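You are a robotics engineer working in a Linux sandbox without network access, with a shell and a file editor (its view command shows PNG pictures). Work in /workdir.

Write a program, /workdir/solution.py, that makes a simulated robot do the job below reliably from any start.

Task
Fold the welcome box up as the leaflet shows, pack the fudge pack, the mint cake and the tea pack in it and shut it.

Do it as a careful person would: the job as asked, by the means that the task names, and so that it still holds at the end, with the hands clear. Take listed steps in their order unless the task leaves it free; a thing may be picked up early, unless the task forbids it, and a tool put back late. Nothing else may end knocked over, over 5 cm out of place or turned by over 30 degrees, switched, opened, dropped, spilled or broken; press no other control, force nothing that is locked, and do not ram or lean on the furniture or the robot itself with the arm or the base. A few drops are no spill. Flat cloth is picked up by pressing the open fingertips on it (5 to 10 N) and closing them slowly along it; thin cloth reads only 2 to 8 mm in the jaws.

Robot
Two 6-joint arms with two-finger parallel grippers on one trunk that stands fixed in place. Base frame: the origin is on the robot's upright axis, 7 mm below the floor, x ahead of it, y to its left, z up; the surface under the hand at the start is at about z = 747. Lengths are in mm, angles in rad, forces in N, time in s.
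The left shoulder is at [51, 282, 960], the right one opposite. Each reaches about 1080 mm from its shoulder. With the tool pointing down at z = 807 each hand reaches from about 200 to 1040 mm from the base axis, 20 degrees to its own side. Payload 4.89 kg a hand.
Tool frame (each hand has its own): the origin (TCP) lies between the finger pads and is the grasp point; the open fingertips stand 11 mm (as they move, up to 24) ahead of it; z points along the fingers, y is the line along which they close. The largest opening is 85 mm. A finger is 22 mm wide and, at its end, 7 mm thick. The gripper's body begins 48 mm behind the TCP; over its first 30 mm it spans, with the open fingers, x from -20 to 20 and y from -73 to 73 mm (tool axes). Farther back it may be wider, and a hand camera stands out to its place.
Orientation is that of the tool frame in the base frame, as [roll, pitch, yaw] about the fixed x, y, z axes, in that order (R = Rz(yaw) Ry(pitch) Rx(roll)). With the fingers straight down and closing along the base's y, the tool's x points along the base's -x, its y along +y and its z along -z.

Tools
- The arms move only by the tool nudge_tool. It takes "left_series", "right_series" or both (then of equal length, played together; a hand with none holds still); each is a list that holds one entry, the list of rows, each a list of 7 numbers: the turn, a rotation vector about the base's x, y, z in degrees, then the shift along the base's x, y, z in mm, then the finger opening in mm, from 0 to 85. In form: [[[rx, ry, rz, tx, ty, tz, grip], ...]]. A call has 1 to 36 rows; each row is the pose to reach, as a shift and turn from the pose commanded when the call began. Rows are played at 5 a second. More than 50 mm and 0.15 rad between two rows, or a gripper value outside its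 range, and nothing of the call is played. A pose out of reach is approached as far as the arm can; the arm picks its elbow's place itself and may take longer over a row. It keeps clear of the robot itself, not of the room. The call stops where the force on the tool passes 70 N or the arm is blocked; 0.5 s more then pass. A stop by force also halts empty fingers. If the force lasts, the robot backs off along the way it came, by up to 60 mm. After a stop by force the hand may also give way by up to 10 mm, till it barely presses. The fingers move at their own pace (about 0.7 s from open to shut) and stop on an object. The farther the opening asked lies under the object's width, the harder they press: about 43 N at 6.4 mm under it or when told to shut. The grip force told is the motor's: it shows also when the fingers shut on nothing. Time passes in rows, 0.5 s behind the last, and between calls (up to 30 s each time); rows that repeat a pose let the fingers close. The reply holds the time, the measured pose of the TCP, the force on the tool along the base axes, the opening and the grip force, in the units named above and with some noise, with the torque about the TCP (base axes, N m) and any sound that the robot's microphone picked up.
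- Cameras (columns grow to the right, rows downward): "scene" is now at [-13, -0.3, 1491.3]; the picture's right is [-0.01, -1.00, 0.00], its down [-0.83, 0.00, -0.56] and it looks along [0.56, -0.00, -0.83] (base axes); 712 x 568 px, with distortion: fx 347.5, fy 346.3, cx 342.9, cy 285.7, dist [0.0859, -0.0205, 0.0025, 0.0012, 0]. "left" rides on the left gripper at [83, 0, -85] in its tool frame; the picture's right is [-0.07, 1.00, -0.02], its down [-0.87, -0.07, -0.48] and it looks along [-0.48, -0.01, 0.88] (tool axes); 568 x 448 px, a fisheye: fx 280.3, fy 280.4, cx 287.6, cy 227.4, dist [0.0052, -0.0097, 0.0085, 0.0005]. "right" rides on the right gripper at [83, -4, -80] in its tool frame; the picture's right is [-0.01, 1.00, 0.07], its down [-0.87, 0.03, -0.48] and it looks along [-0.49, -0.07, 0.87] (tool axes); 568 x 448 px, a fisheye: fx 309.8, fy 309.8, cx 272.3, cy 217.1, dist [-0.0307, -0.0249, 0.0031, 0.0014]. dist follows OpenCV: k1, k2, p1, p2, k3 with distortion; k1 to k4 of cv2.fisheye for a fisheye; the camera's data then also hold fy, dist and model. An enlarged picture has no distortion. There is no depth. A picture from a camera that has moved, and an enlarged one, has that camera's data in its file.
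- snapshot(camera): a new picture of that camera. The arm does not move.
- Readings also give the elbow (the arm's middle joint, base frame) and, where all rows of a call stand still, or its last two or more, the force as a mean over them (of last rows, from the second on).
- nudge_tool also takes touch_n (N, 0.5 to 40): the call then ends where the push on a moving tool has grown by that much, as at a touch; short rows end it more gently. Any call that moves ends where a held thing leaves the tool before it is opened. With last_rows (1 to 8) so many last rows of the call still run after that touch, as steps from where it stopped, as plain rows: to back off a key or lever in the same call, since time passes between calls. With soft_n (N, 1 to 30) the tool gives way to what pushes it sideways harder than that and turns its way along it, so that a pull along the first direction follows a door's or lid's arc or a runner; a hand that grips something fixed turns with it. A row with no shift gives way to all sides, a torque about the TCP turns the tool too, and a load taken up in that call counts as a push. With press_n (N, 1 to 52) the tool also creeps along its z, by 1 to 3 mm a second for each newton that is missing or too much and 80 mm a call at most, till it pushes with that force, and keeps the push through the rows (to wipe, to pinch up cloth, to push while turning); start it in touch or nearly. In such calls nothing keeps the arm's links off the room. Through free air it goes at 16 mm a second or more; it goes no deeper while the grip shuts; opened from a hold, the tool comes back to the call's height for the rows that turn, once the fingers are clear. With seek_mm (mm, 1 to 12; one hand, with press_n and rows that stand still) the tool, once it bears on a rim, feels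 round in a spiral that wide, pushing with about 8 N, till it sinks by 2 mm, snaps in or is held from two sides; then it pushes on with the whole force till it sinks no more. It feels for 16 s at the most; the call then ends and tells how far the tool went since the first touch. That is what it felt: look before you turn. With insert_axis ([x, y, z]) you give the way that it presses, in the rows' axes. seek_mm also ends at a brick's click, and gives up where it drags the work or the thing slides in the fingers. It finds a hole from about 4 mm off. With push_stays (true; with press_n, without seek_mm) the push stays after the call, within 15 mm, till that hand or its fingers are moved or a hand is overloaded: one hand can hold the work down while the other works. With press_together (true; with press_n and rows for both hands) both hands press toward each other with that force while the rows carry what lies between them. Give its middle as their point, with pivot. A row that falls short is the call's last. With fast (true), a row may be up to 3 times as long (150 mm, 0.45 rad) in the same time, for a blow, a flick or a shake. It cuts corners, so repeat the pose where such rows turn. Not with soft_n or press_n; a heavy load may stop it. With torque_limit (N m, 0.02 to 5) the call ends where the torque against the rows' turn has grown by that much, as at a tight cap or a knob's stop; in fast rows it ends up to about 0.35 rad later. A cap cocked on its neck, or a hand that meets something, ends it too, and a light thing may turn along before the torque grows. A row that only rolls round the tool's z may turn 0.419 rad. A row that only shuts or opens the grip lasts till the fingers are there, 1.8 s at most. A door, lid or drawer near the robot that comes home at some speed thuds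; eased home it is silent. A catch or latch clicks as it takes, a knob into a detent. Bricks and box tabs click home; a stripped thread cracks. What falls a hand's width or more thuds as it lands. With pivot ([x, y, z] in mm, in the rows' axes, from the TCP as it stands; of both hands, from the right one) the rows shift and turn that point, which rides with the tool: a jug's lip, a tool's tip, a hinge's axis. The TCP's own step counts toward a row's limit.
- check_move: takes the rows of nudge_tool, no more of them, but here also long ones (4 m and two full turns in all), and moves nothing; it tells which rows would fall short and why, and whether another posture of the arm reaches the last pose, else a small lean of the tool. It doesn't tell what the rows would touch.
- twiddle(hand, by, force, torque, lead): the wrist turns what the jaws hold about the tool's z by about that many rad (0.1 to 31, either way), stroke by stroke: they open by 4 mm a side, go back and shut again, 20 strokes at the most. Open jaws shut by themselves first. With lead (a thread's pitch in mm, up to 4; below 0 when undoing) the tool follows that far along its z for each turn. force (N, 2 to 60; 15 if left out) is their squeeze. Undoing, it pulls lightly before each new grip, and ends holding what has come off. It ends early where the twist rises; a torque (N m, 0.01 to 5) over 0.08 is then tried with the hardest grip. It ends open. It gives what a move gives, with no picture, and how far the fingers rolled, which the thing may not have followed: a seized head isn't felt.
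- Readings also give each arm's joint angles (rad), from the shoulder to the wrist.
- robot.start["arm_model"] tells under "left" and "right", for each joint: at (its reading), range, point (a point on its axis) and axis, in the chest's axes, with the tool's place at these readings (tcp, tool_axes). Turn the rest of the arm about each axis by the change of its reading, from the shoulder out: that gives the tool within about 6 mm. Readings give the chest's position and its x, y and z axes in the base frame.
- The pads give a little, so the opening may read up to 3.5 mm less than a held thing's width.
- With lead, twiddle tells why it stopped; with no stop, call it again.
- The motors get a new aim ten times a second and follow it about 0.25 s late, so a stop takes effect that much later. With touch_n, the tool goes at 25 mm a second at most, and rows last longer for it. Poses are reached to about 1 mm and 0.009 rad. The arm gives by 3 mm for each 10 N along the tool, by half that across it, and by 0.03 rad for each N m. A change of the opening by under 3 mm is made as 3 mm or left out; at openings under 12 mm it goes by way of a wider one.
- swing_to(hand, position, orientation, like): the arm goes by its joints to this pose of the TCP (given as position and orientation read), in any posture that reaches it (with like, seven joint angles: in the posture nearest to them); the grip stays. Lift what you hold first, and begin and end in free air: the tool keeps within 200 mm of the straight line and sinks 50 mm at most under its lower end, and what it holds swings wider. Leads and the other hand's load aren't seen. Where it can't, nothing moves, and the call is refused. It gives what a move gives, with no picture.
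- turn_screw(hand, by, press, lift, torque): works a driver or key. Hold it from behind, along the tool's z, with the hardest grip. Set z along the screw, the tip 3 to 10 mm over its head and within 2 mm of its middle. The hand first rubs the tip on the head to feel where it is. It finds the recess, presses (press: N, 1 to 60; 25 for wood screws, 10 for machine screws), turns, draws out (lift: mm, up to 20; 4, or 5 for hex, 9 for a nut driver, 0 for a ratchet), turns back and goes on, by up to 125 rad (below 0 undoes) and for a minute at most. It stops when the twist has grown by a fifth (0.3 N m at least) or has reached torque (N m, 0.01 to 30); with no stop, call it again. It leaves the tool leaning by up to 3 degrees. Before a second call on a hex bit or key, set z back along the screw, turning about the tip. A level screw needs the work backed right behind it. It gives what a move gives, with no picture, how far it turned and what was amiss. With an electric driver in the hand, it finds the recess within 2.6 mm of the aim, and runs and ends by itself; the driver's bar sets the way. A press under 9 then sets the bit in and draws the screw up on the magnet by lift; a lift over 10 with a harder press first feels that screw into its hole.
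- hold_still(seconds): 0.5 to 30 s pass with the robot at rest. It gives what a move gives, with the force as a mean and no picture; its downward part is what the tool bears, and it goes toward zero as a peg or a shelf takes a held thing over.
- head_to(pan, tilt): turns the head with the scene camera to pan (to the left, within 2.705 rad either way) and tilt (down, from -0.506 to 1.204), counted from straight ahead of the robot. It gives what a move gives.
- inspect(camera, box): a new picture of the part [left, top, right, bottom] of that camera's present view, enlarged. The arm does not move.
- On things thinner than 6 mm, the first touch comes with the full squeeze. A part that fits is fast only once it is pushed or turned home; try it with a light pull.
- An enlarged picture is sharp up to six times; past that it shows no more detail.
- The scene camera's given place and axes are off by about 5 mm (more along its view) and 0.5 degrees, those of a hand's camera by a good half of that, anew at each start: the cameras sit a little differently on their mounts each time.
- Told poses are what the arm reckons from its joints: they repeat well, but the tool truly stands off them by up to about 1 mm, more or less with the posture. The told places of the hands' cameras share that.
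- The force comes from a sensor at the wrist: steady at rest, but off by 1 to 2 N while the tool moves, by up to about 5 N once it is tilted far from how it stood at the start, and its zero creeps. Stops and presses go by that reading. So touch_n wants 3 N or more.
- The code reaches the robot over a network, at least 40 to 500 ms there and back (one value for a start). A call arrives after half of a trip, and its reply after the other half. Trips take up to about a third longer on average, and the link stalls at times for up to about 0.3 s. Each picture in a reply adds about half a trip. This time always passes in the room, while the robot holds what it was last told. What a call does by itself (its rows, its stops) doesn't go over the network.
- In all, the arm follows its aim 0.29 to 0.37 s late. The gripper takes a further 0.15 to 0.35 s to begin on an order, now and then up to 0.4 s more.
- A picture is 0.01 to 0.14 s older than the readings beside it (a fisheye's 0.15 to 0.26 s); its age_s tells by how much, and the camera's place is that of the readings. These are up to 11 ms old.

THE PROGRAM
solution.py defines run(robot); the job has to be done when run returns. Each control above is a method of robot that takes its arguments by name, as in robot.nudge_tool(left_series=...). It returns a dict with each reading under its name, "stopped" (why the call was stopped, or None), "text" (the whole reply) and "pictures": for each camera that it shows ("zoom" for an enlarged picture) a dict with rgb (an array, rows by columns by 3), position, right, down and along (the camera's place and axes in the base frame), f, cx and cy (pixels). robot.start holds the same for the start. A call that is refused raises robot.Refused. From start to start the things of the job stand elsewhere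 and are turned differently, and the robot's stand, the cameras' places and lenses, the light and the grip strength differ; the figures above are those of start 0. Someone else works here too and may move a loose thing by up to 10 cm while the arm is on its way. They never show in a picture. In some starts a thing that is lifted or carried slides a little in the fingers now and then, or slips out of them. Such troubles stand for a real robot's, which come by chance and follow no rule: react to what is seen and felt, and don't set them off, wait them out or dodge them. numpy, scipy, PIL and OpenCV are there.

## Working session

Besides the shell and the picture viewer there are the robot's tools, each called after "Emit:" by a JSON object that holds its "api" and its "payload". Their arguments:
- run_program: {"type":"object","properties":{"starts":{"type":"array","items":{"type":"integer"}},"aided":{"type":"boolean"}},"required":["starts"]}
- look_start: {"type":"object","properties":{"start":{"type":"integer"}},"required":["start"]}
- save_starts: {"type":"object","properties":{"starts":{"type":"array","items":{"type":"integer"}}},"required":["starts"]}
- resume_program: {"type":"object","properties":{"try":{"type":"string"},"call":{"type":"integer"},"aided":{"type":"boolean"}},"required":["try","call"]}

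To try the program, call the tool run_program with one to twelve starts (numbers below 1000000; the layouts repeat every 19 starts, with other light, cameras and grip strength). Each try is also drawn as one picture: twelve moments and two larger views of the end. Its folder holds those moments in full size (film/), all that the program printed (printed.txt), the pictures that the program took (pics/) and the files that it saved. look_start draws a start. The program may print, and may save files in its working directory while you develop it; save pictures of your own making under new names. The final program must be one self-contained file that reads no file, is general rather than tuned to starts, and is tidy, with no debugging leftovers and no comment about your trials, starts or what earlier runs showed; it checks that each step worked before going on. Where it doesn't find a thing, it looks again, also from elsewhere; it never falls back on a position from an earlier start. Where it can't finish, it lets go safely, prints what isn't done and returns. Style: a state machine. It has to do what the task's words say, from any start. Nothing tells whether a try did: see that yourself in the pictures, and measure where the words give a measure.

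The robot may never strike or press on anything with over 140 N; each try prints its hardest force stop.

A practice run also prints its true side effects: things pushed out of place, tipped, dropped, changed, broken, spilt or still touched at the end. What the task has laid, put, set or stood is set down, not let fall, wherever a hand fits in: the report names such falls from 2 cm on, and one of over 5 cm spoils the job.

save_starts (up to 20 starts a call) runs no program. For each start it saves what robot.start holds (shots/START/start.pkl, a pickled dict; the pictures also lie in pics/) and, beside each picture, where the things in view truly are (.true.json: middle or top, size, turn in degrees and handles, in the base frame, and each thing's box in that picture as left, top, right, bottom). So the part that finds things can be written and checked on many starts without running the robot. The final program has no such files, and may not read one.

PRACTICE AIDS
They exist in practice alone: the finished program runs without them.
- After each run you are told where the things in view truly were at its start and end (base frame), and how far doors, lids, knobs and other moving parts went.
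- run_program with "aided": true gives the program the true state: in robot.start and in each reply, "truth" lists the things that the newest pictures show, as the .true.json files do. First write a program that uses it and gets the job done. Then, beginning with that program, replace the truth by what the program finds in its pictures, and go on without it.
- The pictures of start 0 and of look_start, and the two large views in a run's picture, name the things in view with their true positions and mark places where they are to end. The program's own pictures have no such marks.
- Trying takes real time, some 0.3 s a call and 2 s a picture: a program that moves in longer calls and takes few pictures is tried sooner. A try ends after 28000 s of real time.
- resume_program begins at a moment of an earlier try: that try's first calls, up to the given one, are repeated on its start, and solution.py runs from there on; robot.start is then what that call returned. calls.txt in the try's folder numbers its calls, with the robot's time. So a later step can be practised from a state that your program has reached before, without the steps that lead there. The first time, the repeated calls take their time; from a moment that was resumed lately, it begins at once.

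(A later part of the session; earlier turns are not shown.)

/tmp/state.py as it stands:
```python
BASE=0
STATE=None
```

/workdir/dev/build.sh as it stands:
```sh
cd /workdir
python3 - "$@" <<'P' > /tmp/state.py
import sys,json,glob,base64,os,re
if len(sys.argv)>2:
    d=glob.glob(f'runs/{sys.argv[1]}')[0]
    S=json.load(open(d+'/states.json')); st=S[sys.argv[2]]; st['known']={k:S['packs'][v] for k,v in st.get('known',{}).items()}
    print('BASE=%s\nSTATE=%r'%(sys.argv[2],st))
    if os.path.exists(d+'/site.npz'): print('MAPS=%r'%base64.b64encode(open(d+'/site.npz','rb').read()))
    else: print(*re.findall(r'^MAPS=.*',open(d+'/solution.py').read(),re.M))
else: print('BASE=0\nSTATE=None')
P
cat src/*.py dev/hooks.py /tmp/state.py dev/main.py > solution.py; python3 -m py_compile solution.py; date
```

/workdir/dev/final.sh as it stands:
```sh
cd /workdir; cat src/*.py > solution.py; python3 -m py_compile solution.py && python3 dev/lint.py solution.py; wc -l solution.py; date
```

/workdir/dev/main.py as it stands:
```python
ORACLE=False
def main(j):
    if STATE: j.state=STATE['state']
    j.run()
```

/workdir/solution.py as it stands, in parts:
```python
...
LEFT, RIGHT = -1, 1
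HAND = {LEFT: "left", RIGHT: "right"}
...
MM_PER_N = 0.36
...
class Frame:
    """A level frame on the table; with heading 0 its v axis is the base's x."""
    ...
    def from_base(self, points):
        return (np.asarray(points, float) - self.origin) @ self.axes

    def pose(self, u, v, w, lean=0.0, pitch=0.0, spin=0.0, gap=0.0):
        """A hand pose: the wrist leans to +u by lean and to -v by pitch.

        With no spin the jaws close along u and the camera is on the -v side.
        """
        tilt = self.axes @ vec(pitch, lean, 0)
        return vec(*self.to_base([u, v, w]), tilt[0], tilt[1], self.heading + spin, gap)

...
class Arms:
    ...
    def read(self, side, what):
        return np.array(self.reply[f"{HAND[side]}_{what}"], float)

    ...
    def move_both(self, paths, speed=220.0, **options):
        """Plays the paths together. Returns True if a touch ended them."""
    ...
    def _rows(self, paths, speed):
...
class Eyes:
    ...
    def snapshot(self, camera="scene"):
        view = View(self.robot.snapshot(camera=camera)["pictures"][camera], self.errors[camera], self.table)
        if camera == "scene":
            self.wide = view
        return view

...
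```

```bash
cd /workdir && sh dev/build.sh 084_start200 61 && cat >> solution.py <<'E'
def main(j):
    frame=j.box.frame
    track = [step for step in j.site.track(frame, j.site.flat) if abs(step.heading - frame.heading) < 75]
    twist=-(frame.heading + track[-1].heading) / 2
    for f in track: print(f.origin,f.heading)
    pitch = np.interp(frame.origin[0], [430, 500], [-10, 0])
    def fingers(f, side, height):
        return Frame(*f.origin, f.heading + twist).pose(side * 100, 0, height, lean=side * 20, pitch=pitch, spin=side * 60)
    arms=j.arms
    height = {side: arms.aim[side][2] - frame.origin[2] - 18 * MM_PER_N for side in HAND}
    print(height)
    rows=arms._rows({side: [fingers(f, side, height[side]) for f in [frame, *track[:4]]] for side in HAND},15)
    for r in rows:
        arms.move_both({s:[r[s]] for s in HAND})
        print('   cmd',*[frame.from_base(r[s][:3]) for s in HAND], arms.read(LEFT,'ft_torque'))
    j.eyes.snapshot(); j.eyes.snapshot('left')
E
```

```text
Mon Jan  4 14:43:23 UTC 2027
```

Emit:
{"api": "resume_program", "payload": {"try": "084_start200", "call": 61, "aided": true}}

```text
start 200: the program ran to its end; ended at 129 s after 22 calls; force stops 0; side effects: welcome box front is still touched; welcome box back is still touched; picture: runs/085_start200/film.png
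truly, at the start (base frame, mm): welcome box middle [482.0, 160.0, 738.0], turned -15.0 degrees; fudge pack middle [434.0, -350.0, 747.0], turned 134.0 degrees; welcome box inside top [483.0, 164.0, 739.0], turned -15.0 degrees; mint cake middle [298.0, 336.0, 744.0], turned 85.0 degrees; tea pack middle [584.0, -104.0, 747.0], turned 150.0 degrees; welcome box right lid wing middle [642.0, 315.0, 738.0], turned to 0.0 degrees (shut 90.0, open 0.0); welcome box right back ear middle [630.0, 218.0, 738.0], turned to 0.0 degrees (shut 90.0, open 0.0); welcome box lid middle [530.0, 343.0, 738.0], turned to -0.0 degrees (shut 90.0, open 0.0); welcome box back wall middle [506.0, 252.0, 738.0], turned to -0.0 degrees (shut 90.0, open 0.0); welcome box tuck flap middle [553.0, 430.0, 738.0], turned to -0.0 degrees (shut 90.0, open 0.0); welcome box right outer wall middle [613.0, 126.0, 738.0], turned to 0.0 degrees (shut 90.0, open 0.0); welcome box right wall top middle [646.0, 117.0, 738.0], turned to 0.0 degrees (shut 90.0, open 0.0); welcome box right inner wall middle [680.0, 108.0, 738.0], turned to 0.0 degrees (shut 90.0, open 0.0); welcome box left lid wing middle [419.0, 374.0, 738.0], turned to 0.0 degrees (shut 90.0, open 0.0); welcome box left back ear middle [382.0, 284.0, 738.0], turned to 0.0 degrees (shut 90.0, open 0.0); welcome box right front ear middle [583.0, 36.0, 738.0], turned to -0.0 degrees (shut 90.0, open 0.0)
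truly, at the end (base frame, mm): welcome box middle [480.0, 163.0, 738.0], turned -19.0 degrees; fudge pack middle [434.0, -350.0, 747.0], turned 134.0 degrees; welcome box inside top [481.0, 166.0, 739.0], turned -19.0 degrees; mint cake middle [426.0, 526.0, 744.0], turned 84.0 degrees; tea pack middle [605.0, -296.0, 747.0], turned 150.0 degrees; welcome box front wall middle [449.0, 73.0, 738.0], turned to -0.0 degrees (shut 90.0, open 0.0); welcome box left back ear middle [390.0, 294.0, 738.0], turned to 0.0 degrees (shut 90.0, open 0.0); welcome box back wall middle [512.0, 253.0, 738.0], turned to -0.0 degrees (shut 90.0, open 0.0); welcome box right front ear middle [570.0, 31.0, 738.0], turned to 0.0 degrees (shut 90.0, open 0.0); welcome box left outer wall middle [353.0, 207.0, 738.0], turned to 0.0 degrees (shut 90.0, open 0.0); welcome box left lid wing middle [434.0, 381.0, 738.0], turned to 0.0 degrees (shut 90.0, open 0.0); welcome box right outer wall middle [607.0, 118.0, 738.0], turned to 0.0 degrees (shut 90.0, open 0.0); welcome box left wall top middle [320.0, 219.0, 738.0], turned to -0.0 degrees (shut 90.0, open 0.0); welcome box lid middle [543.0, 341.0, 738.0], turned to 0.0 degrees (shut 90.0, open 0.0); welcome box right wall top middle [640.0, 106.0, 738.0], turned to -0.0 degrees (shut 90.0, open 0.0); welcome box left inner wall middle [287.0, 230.0, 738.0], turned to -0.0 degrees (shut 90.0, open 0.0)
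truly, parts that move: welcome box right lid wing turns from 90 (shut) to 0 (open) degrees: 0 at the start, 0 to 0 on the way, 0 at the end; welcome box right back ear turns from 90 (shut) to 0 (open) degrees: 0 at the start, 0 to 0 on the way, 0 at the end; welcome box lid turns from 90 (shut) to 0 (open) degrees: -0 at the start, -0 to -0 on the way, 0 at the end; welcome box back wall turns from 90 (shut) to 0 (open) degrees: -0 at the start, -0 to -0 on the way, -0 at the end; welcome box tuck flap turns from 90 (shut) to 0 (open) degrees: -0 at the start, -0 to -0 on the way, 0 at the end; welcome box right outer wall turns from 90 (shut) to 0 (open) degrees: 0 at the start, 0 to 0 on the way, 0 at the end; welcome box right wall top turns from 90 (shut) to 0 (open) degrees: 0 at the start, 0 to 0 on the way, -0 at the end; welcome box right inner wall turns from 90 (shut) to 0 (open) degrees: 0 at the start, 0 to 0 on the way, -0 at the end
```

```bash
cd /workdir && cut -c1-160 runs/085_start200/printed.txt | head -70
```

```text
62 0s _run_module_as_main snap 
[482.5 160.1 736. ] 75.04322375073053
[477.3 160.1 736. ] 70.289621771503
[472.1 160.1 736. ] 65.53601979227544
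[466.9 160.1 736. ] 60.7824178130479
[461.7 160.1 736. ] 56.02881583382036
[456.4 160.1 736. ] 51.27521385459281
[451.2 160.1 736. ] 46.52161187536527
[446.  160.1 736. ] 41.76800989613773
[440.8 160.  736. ] 37.01440791691018
[435.6 160.  736. ] 32.26080593768263
[430.4 160.  736. ] 27.507203958455094
[425.2 160.  736. ] 22.753601979227547
[420. 160. 736.] 18.0
{-1: np.float64(0.1690411024434484), 1: np.float64(-0.10157675059813709)}
63 111s _run_module_as_main l(-69,73,5.8) F(-1,-1,6) r(69,-72,6.0) F(-2,-0,3) 
   cmd [-68.9  72.8   4.5] [ 68.9 -72.3   4.2] [ 0.1 -0.   0. ]
64 112s _run_module_as_main l(-69,73,5.6) F(-2,-1,12) r(69,-72,5.6) F(-2,-2,7) 
   cmd [-68.9  72.7   2.3] [ 68.9 -72.4   2.1] [0.1 0.  0. ]
65 113s _run_module_as_main l(-69,73,5.5) F(-2,-1,19) r(69,-72,5.5) F(-3,-2,12) 
   cmd [-68.8  72.6   0.2] [ 68.8 -72.6  -0.1] [0.1 0.1 0.1]
66 114s _run_module_as_main l(-69,73,5.5) F(-2,-1,19) r(69,-72,5.5) F(-4,-2,13) 
   cmd [-68.8  72.6   0.2] [ 68.8 -72.6  -0.1] [0.1 0.1 0.1]
67 115s _run_module_as_main l(-69,73,5.4) F(-5,-2,20) r(69,-72,5.6) F(4,4,11) 
   cmd [-68.6  73.4   0.2] [ 66.6 -73.9  -0.1] [0.1 0.1 0.1]
68 116s _run_module_as_main l(-69,73,5.4) F(-4,-5,20) r(67,-74,5.9) F(4,2,12) 
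   cmd [-68.3  74.2   0.2] [ 64.3 -75.3  -0.1] [0.  0.2 0.1]
69 117s _run_module_as_main l(-69,73,5.4) F(-6,-8,21) r(65,-75,5.5) F(4,3,12) 
   cmd [-68.1  75.    0.2] [ 62.  -76.6  -0.1] [0.  0.2 0.1]
70 118s _run_module_as_main l(-69,74,5.5) F(-5,-8,21) r(62,-76,5.7) F(4,3,10) 
   cmd [-67.8  75.8   0.2] [ 59.8 -78.   -0.1] [-0.1  0.2  0.1]
71 119s _run_module_as_main l(-69,75,5.7) F(-6,-9,21) r(60,-77,5.6) F(3,4,10) 
   cmd [-67.6  76.7   0.2] [ 57.5 -79.4  -0.1] [-0.   0.2  0.1]
72 120s _run_module_as_main l(-68,75,5.7) F(-6,-8,21) r(58,-79,5.6) F(4,3,12) 
   cmd [-67.3  77.4   0.2] [ 55.2 -80.6  -0.1] [0.  0.1 0.1]
73 121s _run_module_as_main l(-68,76,5.6) F(-5,-7,21) r(56,-81,5.7) F(5,4,12) 
   cmd [-66.9  78.1   0.2] [ 52.8 -81.9  -0.1] [-0.   0.3  0.1]
74 122s _run_module_as_main l(-68,77,5.5) F(-5,-8,20) r(53,-82,5.8) F(5,3,12) 
   cmd [-66.6  78.8   0.2] [ 50.5 -83.1  -0.1] [0.  0.2 0.1]
75 123s _run_module_as_main l(-67,78,5.4) F(-5,-8,21) r(51,-83,5.7) F(5,2,10) 
   cmd [-66.3  79.5   0.2] [ 48.2 -84.4  -0.1] [0.  0.2 0.1]
76 124s _run_module_as_main l(-68,78,5.4) F(-6,-9,22) r(49,-84,5.8) F(5,3,10) 
   cmd [-65.9  80.2   0.2] [ 45.8 -85.6  -0.1] [0.  0.2 0.1]
77 125s _run_module_as_main l(-67,79,5.3) F(-6,-8,21) r(46,-86,5.9) F(4,1,11) w@481,162,738,72,t0
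   cmd [-65.5  80.8   0.2] [ 43.4 -86.8  -0.1] [-0.   0.1  0.1]
78 126s _run_module_as_main l(-67,80,5.7) F(-7,-7,20) r(44,-87,5.6) F(5,3,11) 
   cmd [-65.1  81.4   0.2] [ 41.  -87.9  -0.1] [0.  0.2 0.1]
79 126s _run_module_as_main l(-66,80,5.7) F(-8,-6,21) r(41,-88,5.9) F(4,2,12) 
   cmd [-64.7  82.    0.2] [ 38.6 -89.1  -0.1] [-0.   0.2  0.1]
80 128s _run_module_as_main l(-66,81,5.5) F(-7,-6,21) r(39,-89,5.9) F(5,1,11) 
   cmd [-64.3  82.6   0.2] [ 36.1 -90.2  -0.1] [0.  0.2 0.1]
81 128s _run_module_as_main l(-66,81,5.6) F(-6,-6,21) r(36,-90,5.6) F(5,3,12) 
   cmd [-63.9  83.2   0.2] [ 33.7 -91.3  -0.1] [0.  0.2 0.1]
82 0s _run_module_as_main snap 
83 0s _run_module_as_main snap 
                                                                                                                                                                
```

```bash
cd /workdir && sh dev/final.sh && cp -r src bak/src_086
```

```text
long 0 max 120
1903 solution.py
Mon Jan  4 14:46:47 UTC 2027
```

Emit:
{"api": "run_program", "payload": {"starts": [201,203,204,205,206,207]}}

```text
start 201: the program ran to its end; ended at 910 s after 346 calls; force stops 0; side effects: none; picture: runs/086_start201/film.png
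truly, at the start (base frame, mm): welcome box middle [443.0, -152.0, 732.0], turned -62.0 degrees; fudge pack middle [538.0, -476.0, 741.0], turned -120.0 degrees; welcome box inside top [447.0, -150.0, 734.0], turned -62.0 degrees; mint cake middle [384.0, 318.0, 738.0], turned 46.0 degrees; tea pack middle [384.0, -377.0, 742.0], turned -17.0 degrees; welcome box left lid wing middle [558.0, 40.0, 732.0], turned to 0.0 degrees (shut 90.0, open 0.0); welcome box tuck flap middle [691.0, -21.0, 732.0], turned to -0.0 degrees (shut 90.0, open 0.0); box leaflet middle [859.0, 69.0, 863.0], turned -86.0 degrees; welcome box lid middle [611.0, -63.0, 732.0], turned to -0.0 degrees (shut 90.0, open 0.0); welcome box left back ear middle [467.0, 6.0, 732.0], turned to 0.0 degrees (shut 90.0, open 0.0); welcome box right front ear middle [420.0, -309.0, 732.0], turned to -0.0 degrees (shut 90.0, open 0.0); welcome box right inner wall middle [539.0, -332.0, 732.0], turned to 0.0 degrees (shut 90.0, open 0.0); welcome box back wall middle [528.0, -107.0, 732.0], turned to -0.0 degrees (shut 90.0, open 0.0); welcome box right wall top middle [523.0, -302.0, 732.0], turned to 0.0 degrees (shut 90.0, open 0.0); welcome box right outer wall middle [507.0, -271.0, 732.0], turned to 0.0 degrees (shut 90.0, open 0.0); welcome box right lid wing middle [666.0, -164.0, 732.0], turned to 0.0 degrees (shut 90.0, open 0.0)
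truly, at the end (base frame, mm): welcome box middle [564.0, -28.0, 732.0], turned -90.0 degrees; fudge pack middle [564.0, -91.0, 744.0], turned 180.0 degrees; mint cake middle [568.0, 33.0, 741.0], turned -5.0 degrees; welcome box right wall top middle [564.0, -128.0, 795.0], turned to 85.7 degrees (shut 90.0, open 0.0); welcome box right front ear middle [528.0, -128.0, 763.0], turned to 89.6 degrees (shut 90.0, open 0.0); welcome box right outer wall middle [564.0, -131.0, 764.0], turned to 89.6 degrees (shut 90.0, open 0.0); welcome box right lid wing middle [564.0, -120.0, 770.0], turned to 89.0 degrees (shut 90.0, open 0.0); welcome box right inner wall middle [564.0, -124.0, 765.0], turned to 93.7 degrees (shut 90.0, open 0.0); welcome box left wall top middle [564.0, 72.0, 796.0], turned to 84.5 degrees (shut 90.0, open 0.0)
truly, parts that move: welcome box left lid wing turns from 90 (shut) to 0 (open) degrees: 0 at the start, 0 to 95.9 on the way, 89 at the end; welcome box tuck flap turns from 90 (shut) to 0 (open) degrees: -0 at the start, -4.2 to 106.3 on the way, 89.5 at the end; welcome box lid turns from 90 (shut) to 0 (open) degrees: -0 at the start, -24.5 to 90.1 on the way, 90.1 at the end; welcome box left back ear turns from 90 (shut) to 0 (open) degrees: 0 at the start, -30.9 to 160.8 on the way, 89.6 at the end; welcome box right front ear turns from 90 (shut) to 0 (open) degrees: -0 at the start, -45.9 to 164.7 on the way, 89.6 at the end; welcome box right inner wall turns from 90 (shut) to 0 (open) degrees: 0 at the start, 0 to 109.3 on the way, 93.7 at the end; welcome box back wall turns from 90 (shut) to 0 (open) degrees: -0 at the start, -0 to 148.7 on the way, 91 at the end; welcome box right wall top turns from 90 (shut) to 0 (open)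 degrees: 0 at the start, -0.1 to 98.8 on the way, 85.7 at the end
The box is folded, packed and shut.

start 203: the program ran to its end; ended at 741 s after 325 calls; force stops 0; side effects: none; picture: runs/086_start203/film.png
truly, at the start (base frame, mm): welcome box middle [585.0, 78.0, 751.0], turned -108.0 degrees; fudge pack middle [639.0, -382.0, 761.0], turned -82.0 degrees; welcome box inside top [589.0, 77.0, 753.0], turned -108.0 degrees; mint cake middle [626.0, -166.0, 758.0], turned -68.0 degrees; tea pack middle [657.0, 431.0, 762.0], turned 13.0 degrees; welcome box left inner wall middle [647.0, 272.0, 751.0], turned to 0.0 degrees (shut 90.0, open 0.0); welcome box left wall top middle [637.0, 240.0, 751.0], turned to 0.0 degrees (shut 90.0, open 0.0); welcome box left outer wall middle [626.0, 206.0, 751.0], turned to 0.0 degrees (shut 90.0, open 0.0); welcome box left front ear middle [535.0, 229.0, 751.0], turned to 0.0 degrees (shut 90.0, open 0.0); welcome box left back ear middle [714.0, 172.0, 751.0], turned to 0.0 degrees (shut 90.0, open 0.0); welcome box right lid wing middle [732.0, -90.0, 751.0], turned to 0.0 degrees (shut 90.0, open 0.0); welcome box right back ear middle [636.0, -73.0, 751.0], turned to 0.0 degrees (shut 90.0, open 0.0); welcome box left lid wing middle [802.0, 130.0, 751.0], turned to 0.0 degrees (shut 90.0, open 0.0); welcome box right inner wall middle [523.0, -117.0, 751.0], turned to 0.0 degrees (shut 90.0, open 0.0); welcome box right wall top middle [533.0, -84.0, 751.0], turned to 0.0 degrees (shut 90.0, open 0.0); welcome box front wall middle [494.0, 107.0, 751.0], turned to 0.0 degrees (shut 90.0, open 0.0)
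truly, at the end (base frame, mm): welcome box middle [600.0, 25.0, 751.0], turned -96.0 degrees; fudge pack middle [594.0, -40.0, 764.0], turned -6.0 degrees; welcome box inside top [604.0, 25.0, 753.0], turned -96.0 degrees; mint cake middle [609.0, 86.0, 761.0], turned -10.0 degrees; tea pack middle [597.0, 25.0, 765.0], turned -6.0 degrees; welcome box left wall top middle [610.0, 125.0, 815.0], turned to 85.8 degrees (shut 90.0, open 0.0); welcome box left front ear middle [575.0, 129.0, 782.0], turned to 89.6 degrees (shut 90.0, open 0.0); welcome box left outer wall middle [611.0, 128.0, 783.0], turned to 89.6 degrees (shut 90.0, open 0.0); welcome box left lid wing middle [609.0, 117.0, 790.0], turned to 89.0 degrees (shut 90.0, open 0.0); welcome box left inner wall middle [610.0, 121.0, 784.0], turned to 93.5 degrees (shut 90.0, open 0.0); welcome box right wall top middle [589.0, -74.0, 815.0], turned to 85.5 degrees (shut 90.0, open 0.0)
truly, parts that move: welcome box left inner wall turns from 90 (shut) to 0 (open) degrees: 0 at the start, 0 to 107.3 on the way, 93.5 at the end; welcome box left wall top turns from 90 (shut) to 0 (open) degrees: 0 at the start, 0 to 99.2 on the way, 85.8 at the end; welcome box left outer wall turns from 90 (shut) to 0 (open) degrees: 0 at the start, 0 to 90.4 on the way, 89.6 at the end; welcome box left front ear turns from 90 (shut) to 0 (open) degrees: 0 at the start, -42.3 to 164.7 on the way, 89.6 at the end; welcome box left back ear turns from 90 (shut) to 0 (open) degrees: 0 at the start, -26.7 to 159 on the way, 89.6 at the end; welcome box right lid wing turns from 90 (shut) to 0 (open) degrees: 0 at the start, 0 to 95.2 on the way, 89 at the end; welcome box right back ear turns from 90 (shut) to 0 (open) degrees: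 0 at the start, -26.7 to 159.1 on the way, 89.6 at the end; welcome box left lid wing turns from 90 (shut) to 0 (open) degrees: 0 at the start, -1.3 to 96.3 on the way, 89 at the end
The box is folded, packed and shut.

start 204: the program ran to its end; ended at 823 s after 342 calls; force stops 0; side effects: none; picture: runs/086_start204/film.png
truly, at the start (base frame, mm): welcome box middle [686.0, 77.0, 734.0], turned -97.0 degrees; fudge pack middle [737.0, -354.0, 743.0], turned -48.0 degrees; welcome box inside top [689.0, 76.0, 735.0], turned -97.0 degrees; mint cake middle [757.0, 368.0, 740.0], turned -46.0 degrees; tea pack middle [835.0, -207.0, 744.0], turned -119.0 degrees; welcome box right inner wall middle [660.0, -126.0, 734.0], turned to 0.0 degrees (shut 90.0, open 0.0); welcome box right wall top middle [664.0, -92.0, 734.0], turned to 0.0 degrees (shut 90.0, open 0.0); welcome box right outer wall middle [668.0, -57.0, 734.0], turned to 0.0 degrees (shut 90.0, open 0.0); welcome box right front ear middle [576.0, -39.0, 734.0], turned to -0.0 degrees (shut 90.0, open 0.0); welcome box left front ear middle [608.0, 216.0, 734.0], turned to -0.0 degrees (shut 90.0, open 0.0); welcome box front wall middle [591.0, 89.0, 734.0], turned to 0.0 degrees (shut 90.0, open 0.0); welcome box right back ear middle [763.0, -63.0, 734.0], turned to 0.0 degrees (shut 90.0, open 0.0); welcome box left outer wall middle [703.0, 210.0, 734.0], turned to 0.0 degrees (shut 90.0, open 0.0); welcome box left wall top middle [707.0, 245.0, 734.0], turned to 0.0 degrees (shut 90.0, open 0.0); welcome box left inner wall middle [711.0, 279.0, 734.0], turned to 0.0 degrees (shut 90.0, open 0.0); welcome box right lid wing middle [860.0, -62.0, 734.0],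 turned to 0.0 degrees (shut 90.0, open 0.0)
truly, at the end (base frame, mm): welcome box middle [695.0, -160.0, 734.0], turned -109.0 degrees; fudge pack middle [674.0, -220.0, 746.0], turned -20.0 degrees; mint cake middle [722.0, -102.0, 743.0], turned -24.0 degrees; tea pack middle [695.0, -155.0, 747.0], turned 161.0 degrees; welcome box right wall top middle [662.0, -255.0, 797.0], turned to 84.9 degrees (shut 90.0, open 0.0); welcome box right front ear middle [628.0, -243.0, 764.0], turned to 89.6 degrees (shut 90.0, open 0.0); welcome box right outer wall middle [661.0, -258.0, 765.0], turned to 89.6 degrees (shut 90.0, open 0.0); welcome box right lid wing middle [664.0, -248.0, 771.0], turned to 89.0 degrees (shut 90.0, open 0.0); welcome box right inner wall middle [663.0, -251.0, 766.0], turned to 94.4 degrees (shut 90.0, open 0.0); welcome box front wall middle [635.0, -139.0, 765.0], turned to 89.3 degrees (shut 90.0, open 0.0); welcome box tuck flap middle [637.0, -140.0, 765.0], turned to 89.1 degrees (shut 90.0, open 0.0); welcome box lid middle [696.0, -161.0, 795.0], turned to 90.5 degrees (shut 90.0, open 0.0)
truly, parts that move: welcome box right inner wall turns from 90 (shut) to 0 (open) degrees: 0 at the start, 0 to 108.7 on the way, 94.4 at the end; welcome box right wall top turns from 90 (shut) to 0 (open) degrees: 0 at the start, 0 to 98.3 on the way, 84.9 at the end; welcome box right outer wall turns from 90 (shut) to 0 (open) degrees: 0 at the start, 0 to 90.4 on the way, 89.6 at the end; welcome box right front ear turns from 90 (shut) to 0 (open) degrees: -0 at the start, -27.9 to 163.4 on the way, 89.6 at the end; welcome box left front ear turns from 90 (shut) to 0 (open) degrees: -0 at the start, -27.9 to 161 on the way, 89.6 at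 the end; welcome box front wall turns from 90 (shut) to 0 (open) degrees: 0 at the start, 0 to 146.7 on the way, 89.3 at the end; welcome box right back ear turns from 90 (shut) to 0 (open) degrees: 0 at the start, -27.8 to 161.1 on the way, 89.6 at the end; welcome box left outer wall turns from 90 (shut) to 0 (open) degrees: 0 at the start, 0 to 90.4 on the way, 89.6 at the end
The box is folded, packed and shut.

start 205: the program ran to its end; ended at 797 s after 346 calls; force stops 0; side effects: none; picture: runs/086_start205/film.png
truly, at the start (base frame, mm): welcome box middle [573.0, 146.0, 735.0], turned -91.0 degrees; fudge pack middle [785.0, 325.0, 743.0], turned -4.0 degrees; welcome box inside top [577.0, 146.0, 736.0], turned -91.0 degrees; mint cake middle [567.0, -294.0, 742.0], turned 115.0 degrees; tea pack middle [668.0, -141.0, 746.0], turned 74.0 degrees; welcome box left outer wall middle [575.0, 281.0, 735.0], turned to 0.0 degrees (shut 90.0, open 0.0); welcome box right inner wall middle [570.0, -58.0, 735.0], turned to 0.0 degrees (shut 90.0, open 0.0); welcome box left wall top middle [575.0, 316.0, 735.0], turned to 0.0 degrees (shut 90.0, open 0.0); welcome box left front ear middle [480.0, 276.0, 735.0], turned to -0.0 degrees (shut 90.0, open 0.0); welcome box left inner wall middle [575.0, 350.0, 735.0], turned to 0.0 degrees (shut 90.0, open 0.0); welcome box right wall top middle [570.0, -24.0, 735.0], turned to 0.0 degrees (shut 90.0, open 0.0); welcome box left back ear middle [669.0, 273.0, 735.0], turned to 0.0 degrees (shut 90.0, open 0.0); welcome box front wall middle [477.0, 147.0, 735.0], turned to 0.0 degrees (shut 90.0, open 0.0); welcome box right outer wall middle [571.0, 11.0, 735.0], turned to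 0.0 degrees (shut 90.0, open 0.0); welcome box back wall middle [668.0, 145.0, 735.0], turned to -0.0 degrees (shut 90.0, open 0.0); welcome box right back ear middle [665.0, 16.0, 735.0], turned to 0.0 degrees (shut 90.0, open 0.0)
truly, at the end (base frame, mm): welcome box middle [594.0, 21.0, 735.0], turned -93.0 degrees; fudge pack middle [598.0, 86.0, 746.0], turned -2.0 degrees; mint cake middle [593.0, -43.0, 745.0], turned 180.0 degrees; tea pack middle [597.0, 17.0, 749.0], turned -3.0 degrees; welcome box left wall top middle [600.0, 121.0, 798.0], turned to 85.4 degrees (shut 90.0, open 0.0); welcome box left front ear middle [564.0, 123.0, 765.0], turned to 89.6 degrees (shut 90.0, open 0.0); welcome box left outer wall middle [600.0, 124.0, 766.0], turned to 89.6 degrees (shut 90.0, open 0.0); welcome box left lid wing middle [599.0, 113.0, 773.0], turned to 89.0 degrees (shut 90.0, open 0.0); welcome box left inner wall middle [600.0, 117.0, 767.0], turned to 94.0 degrees (shut 90.0, open 0.0); welcome box right wall top middle [589.0, -79.0, 798.0], turned to 85.2 degrees (shut 90.0, open 0.0)
truly, parts that move: welcome box left outer wall turns from 90 (shut) to 0 (open) degrees: 0 at the start, 0 to 90.3 on the way, 89.6 at the end; welcome box right inner wall turns from 90 (shut) to 0 (open) degrees: 0 at the start, 0 to 106.3 on the way, 94.2 at the end; welcome box left wall top turns from 90 (shut) to 0 (open) degrees: 0 at the start, 0 to 98.7 on the way, 85.4 at the end; welcome box left front ear turns from 90 (shut) to 0 (open) degrees: -0 at the start, -44.5 to 162.8 on the way, 89.6 at the end; welcome box left inner wall turns from 90 (shut) to 0 (open) degrees: 0 at the start, 0 to 109.4 on the way, 94 at the end; welcome box right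 wall top turns from 90 (shut) to 0 (open) degrees: 0 at the start, 0 to 98.8 on the way, 85.2 at the end; welcome box left back ear turns from 90 (shut) to 0 (open) degrees: 0 at the start, -26.4 to 160.5 on the way, 89.6 at the end; welcome box front wall turns from 90 (shut) to 0 (open) degrees: 0 at the start, 0 to 150.9 on the way, 89.3 at the end
The box is folded, packed and shut.

start 206: the program ran to its end; ended at 820 s after 349 calls; force stops 0; side effects: none; picture: runs/086_start206/film.png
truly, at the start (base frame, mm): welcome box middle [513.0, -3.0, 736.0], turned -88.0 degrees; fudge pack middle [722.0, -291.0, 746.0], turned 165.0 degrees; welcome box inside top [517.0, -2.0, 738.0], turned -88.0 degrees; mint cake middle [629.0, 321.0, 743.0], turned 12.0 degrees; tea pack middle [742.0, -182.0, 747.0], turned 103.0 degrees; welcome box left wall top middle [507.0, 167.0, 736.0], turned to 0.0 degrees (shut 90.0, open 0.0); welcome box left inner wall middle [506.0, 201.0, 736.0], turned to 0.0 degrees (shut 90.0, open 0.0); welcome box left outer wall middle [508.0, 132.0, 736.0], turned to 0.0 degrees (shut 90.0, open 0.0); welcome box left back ear middle [602.0, 129.0, 736.0], turned to 0.0 degrees (shut 90.0, open 0.0); welcome box left front ear middle [414.0, 123.0, 736.0], turned to -0.0 degrees (shut 90.0, open 0.0); welcome box left lid wing middle [699.0, 119.0, 736.0], turned to 0.0 degrees (shut 90.0, open 0.0); welcome box back wall middle [608.0, 1.0, 736.0], turned to -0.0 degrees (shut 90.0, open 0.0); welcome box front wall middle [418.0, -6.0, 736.0], turned to 0.0 degrees (shut 90.0, open 0.0); welcome box lid middle [702.0, 4.0, 736.0], turned to -0.0 degrees (shut 90.0, open 0.0); welcome box right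 inner wall middle [520.0, -207.0, 736.0], turned to 0.0 degrees (shut 90.0, open 0.0); welcome box tuck flap middle [792.0, 7.0, 736.0], turned to -0.0 degrees (shut 90.0, open 0.0)
truly, at the end (base frame, mm): welcome box middle [568.0, 1.0, 736.0], turned -90.0 degrees; fudge pack middle [567.0, -64.0, 749.0], turned 180.0 degrees; mint cake middle [566.0, 63.0, 746.0], turned -3.0 degrees; welcome box left wall top middle [568.0, 101.0, 800.0], turned to 84.5 degrees (shut 90.0, open 0.0); welcome box right wall top middle [567.0, -99.0, 800.0], turned to 86.0 degrees (shut 90.0, open 0.0); welcome box left front ear middle [533.0, 101.0, 767.0], turned to 89.6 degrees (shut 90.0, open 0.0); welcome box right front ear middle [531.0, -99.0, 767.0], turned to 89.6 degrees (shut 90.0, open 0.0); welcome box left outer wall middle [568.0, 105.0, 768.0], turned to 89.6 degrees (shut 90.0, open 0.0); welcome box right outer wall middle [567.0, -102.0, 768.0], turned to 89.6 degrees (shut 90.0, open 0.0); welcome box left lid wing middle [568.0, 93.0, 774.0], turned to 89.0 degrees (shut 90.0, open 0.0); welcome box right lid wing middle [567.0, -91.0, 774.0], turned to 89.0 degrees (shut 90.0, open 0.0); welcome box left inner wall middle [568.0, 97.0, 769.0], turned to 94.9 degrees (shut 90.0, open 0.0); welcome box right inner wall middle [567.0, -95.0, 769.0], turned to 93.3 degrees (shut 90.0, open 0.0)
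truly, parts that move: welcome box left wall top turns from 90 (shut) to 0 (open) degrees: 0 at the start, 0 to 98.3 on the way, 84.5 at the end; welcome box left inner wall turns from 90 (shut) to 0 (open) degrees: 0 at the start, 0 to 107.9 on the way, 94.9 at the end; welcome box left outer wall turns from 90 (shut) to 0 (open) degrees: 0 at the start, 0 to 90.2 on the way, 89.6 at the end; welcome box left back ear turns from 90 (shut) to 0 (open) degrees: 0 at the start, -27.8 to 158.5 on the way, 89.6 at the end; welcome box left front ear turns from 90 (shut) to 0 (open) degrees: -0 at the start, -43.2 to 164.4 on the way, 89.6 at the end; welcome box left lid wing turns from 90 (shut) to 0 (open) degrees: 0 at the start, -2.2 to 96.3 on the way, 89 at the end; welcome box back wall turns from 90 (shut) to 0 (open) degrees: -0 at the start, -0 to 147.8 on the way, 91.2 at the end; welcome box front wall turns from 90 (shut) to 0 (open) degrees: 0 at the start, 0 to 150.6 on the way, 89.3 at the end
The box is folded, packed and shut.

start 207: the program ran to its end; ended at 796 s after 351 calls; force stops 0; side effects: none; picture: runs/086_start207/film.png
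truly, at the start (base frame, mm): welcome box middle [421.0, 81.0, 739.0], turned -127.0 degrees; fudge pack middle [397.0, 490.0, 748.0], turned 121.0 degrees; welcome box inside top [425.0, 78.0, 741.0], turned -127.0 degrees; mint cake middle [489.0, -343.0, 746.0], turned -2.0 degrees; tea pack middle [435.0, -147.0, 750.0], turned 43.0 degrees; welcome box left wall top middle [523.0, 217.0, 739.0], turned to 0.0 degrees (shut 90.0, open 0.0); welcome box left inner wall middle [543.0, 244.0, 739.0], turned to 0.0 degrees (shut 90.0, open 0.0); welcome box left outer wall middle [502.0, 189.0, 739.0], turned to 0.0 degrees (shut 90.0, open 0.0); welcome box left front ear middle [422.0, 240.0, 739.0], turned to -0.0 degrees (shut 90.0, open 0.0); welcome box left back ear middle [574.0, 128.0, 739.0], turned to 0.0 degrees (shut 90.0, open 0.0); welcome box tuck flap middle [646.0, -86.0, 739.0], turned to -0.0 degrees (shut 90.0, open 0.0); welcome box front wall middle [345.0, 137.0, 739.0], turned to 0.0 degrees (shut 90.0, open 0.0); welcome box right lid wing middle [506.0, -126.0, 739.0], turned to 0.0 degrees (shut 90.0, open 0.0); welcome box back wall middle [498.0, 23.0, 739.0], turned to -0.0 degrees (shut 90.0, open 0.0); welcome box left lid wing middle [643.0, 60.0, 739.0], turned to 0.0 degrees (shut 90.0, open 0.0); welcome box lid middle [573.0, -32.0, 739.0], turned to -0.0 degrees (shut 90.0, open 0.0)
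truly, at the end (base frame, mm): welcome box middle [550.0, -19.0, 739.0], turned -91.0 degrees; fudge pack middle [551.0, 44.0, 751.0], turned 179.0 degrees; mint cake middle [552.0, -83.0, 749.0], turned 3.0 degrees; tea pack middle [550.0, -22.0, 753.0], turned -2.0 degrees; welcome box right wall top middle [548.0, -120.0, 803.0], turned to 85.6 degrees (shut 90.0, open 0.0); welcome box right front ear middle [513.0, -119.0, 770.0], turned to 89.6 degrees (shut 90.0, open 0.0); welcome box right outer wall middle [548.0, -123.0, 771.0], turned to 89.6 degrees (shut 90.0, open 0.0); welcome box right lid wing middle [548.0, -112.0, 778.0], turned to 89.0 degrees (shut 90.0, open 0.0); welcome box right inner wall middle [548.0, -116.0, 772.0], turned to 93.7 degrees (shut 90.0, open 0.0); welcome box left wall top middle [552.0, 81.0, 803.0], turned to 84.6 degrees (shut 90.0, open 0.0); welcome box left front ear middle [517.0, 81.0, 770.0], turned to 89.6 degrees (shut 90.0, open 0.0); welcome box left outer wall middle [552.0, 84.0, 771.0], turned to 89.6 degrees (shut 90.0, open 0.0)
truly, parts that move: welcome box left wall top turns from 90 (shut) to 0 (open) degrees: 0 at the start, -0.1 to 98.9 on the way, 84.6 at the end; welcome box left inner wall turns from 90 (shut) to 0 (open) degrees: 0 at the start, 0 to 108.4 on the way, 94.7 at the end; welcome box left outer wall turns from 90 (shut) to 0 (open) degrees: 0 at the start, 0 to 90.4 on the way, 89.6 at the end; welcome box left front ear turns from 90 (shut) to 0 (open) degrees: -0 at the start, -34.6 to 163 on the way, 89.6 at the end; welcome box left back ear turns from 90 (shut) to 0 (open) degrees: 0 at the start, -28.7 to 157.3 on the way, 89.6 at the end; welcome box tuck flap turns from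 90 (shut) to 0 (open) degrees: -0 at the start, -3.8 to 106.5 on the way, 89.6 at the end; welcome box front wall turns from 90 (shut) to 0 (open) degrees: 0 at the start, 0 to 148.5 on the way, 89.3 at the end; welcome box right lid wing turns from 90 (shut) to 0 (open) degrees: 0 at the start, -2.5 to 95.6 on the way, 89 at the end
The box is folded, packed and shut.
```

```bash
cd /workdir; cat dev/ends.py; python3 dev/ends.py '086_*'
```

```text
import sys,glob,cv2,numpy as np
ims=[]
for d in sorted(sum((glob.glob('/workdir/runs/'+g) for g in sys.argv[1:]),[])):
    z=sorted(glob.glob(d+'/pics/*_zoom.png'))
    for p in (z*2)[-2:]:
        im=cv2.resize(cv2.imread(p),(300,240),interpolation=cv2.INTER_AREA); cv2.putText(im,d.split('start')[-1],(5,232),0,.7,(0,255,255),2); ims.append(im)
while len(ims)%4: ims.append(ims[0]*0)
cv2.imwrite('/tmp/m.png',np.vstack([np.hstack(ims[i:i+4]) for i in range(0,len(ims),4)]))
```

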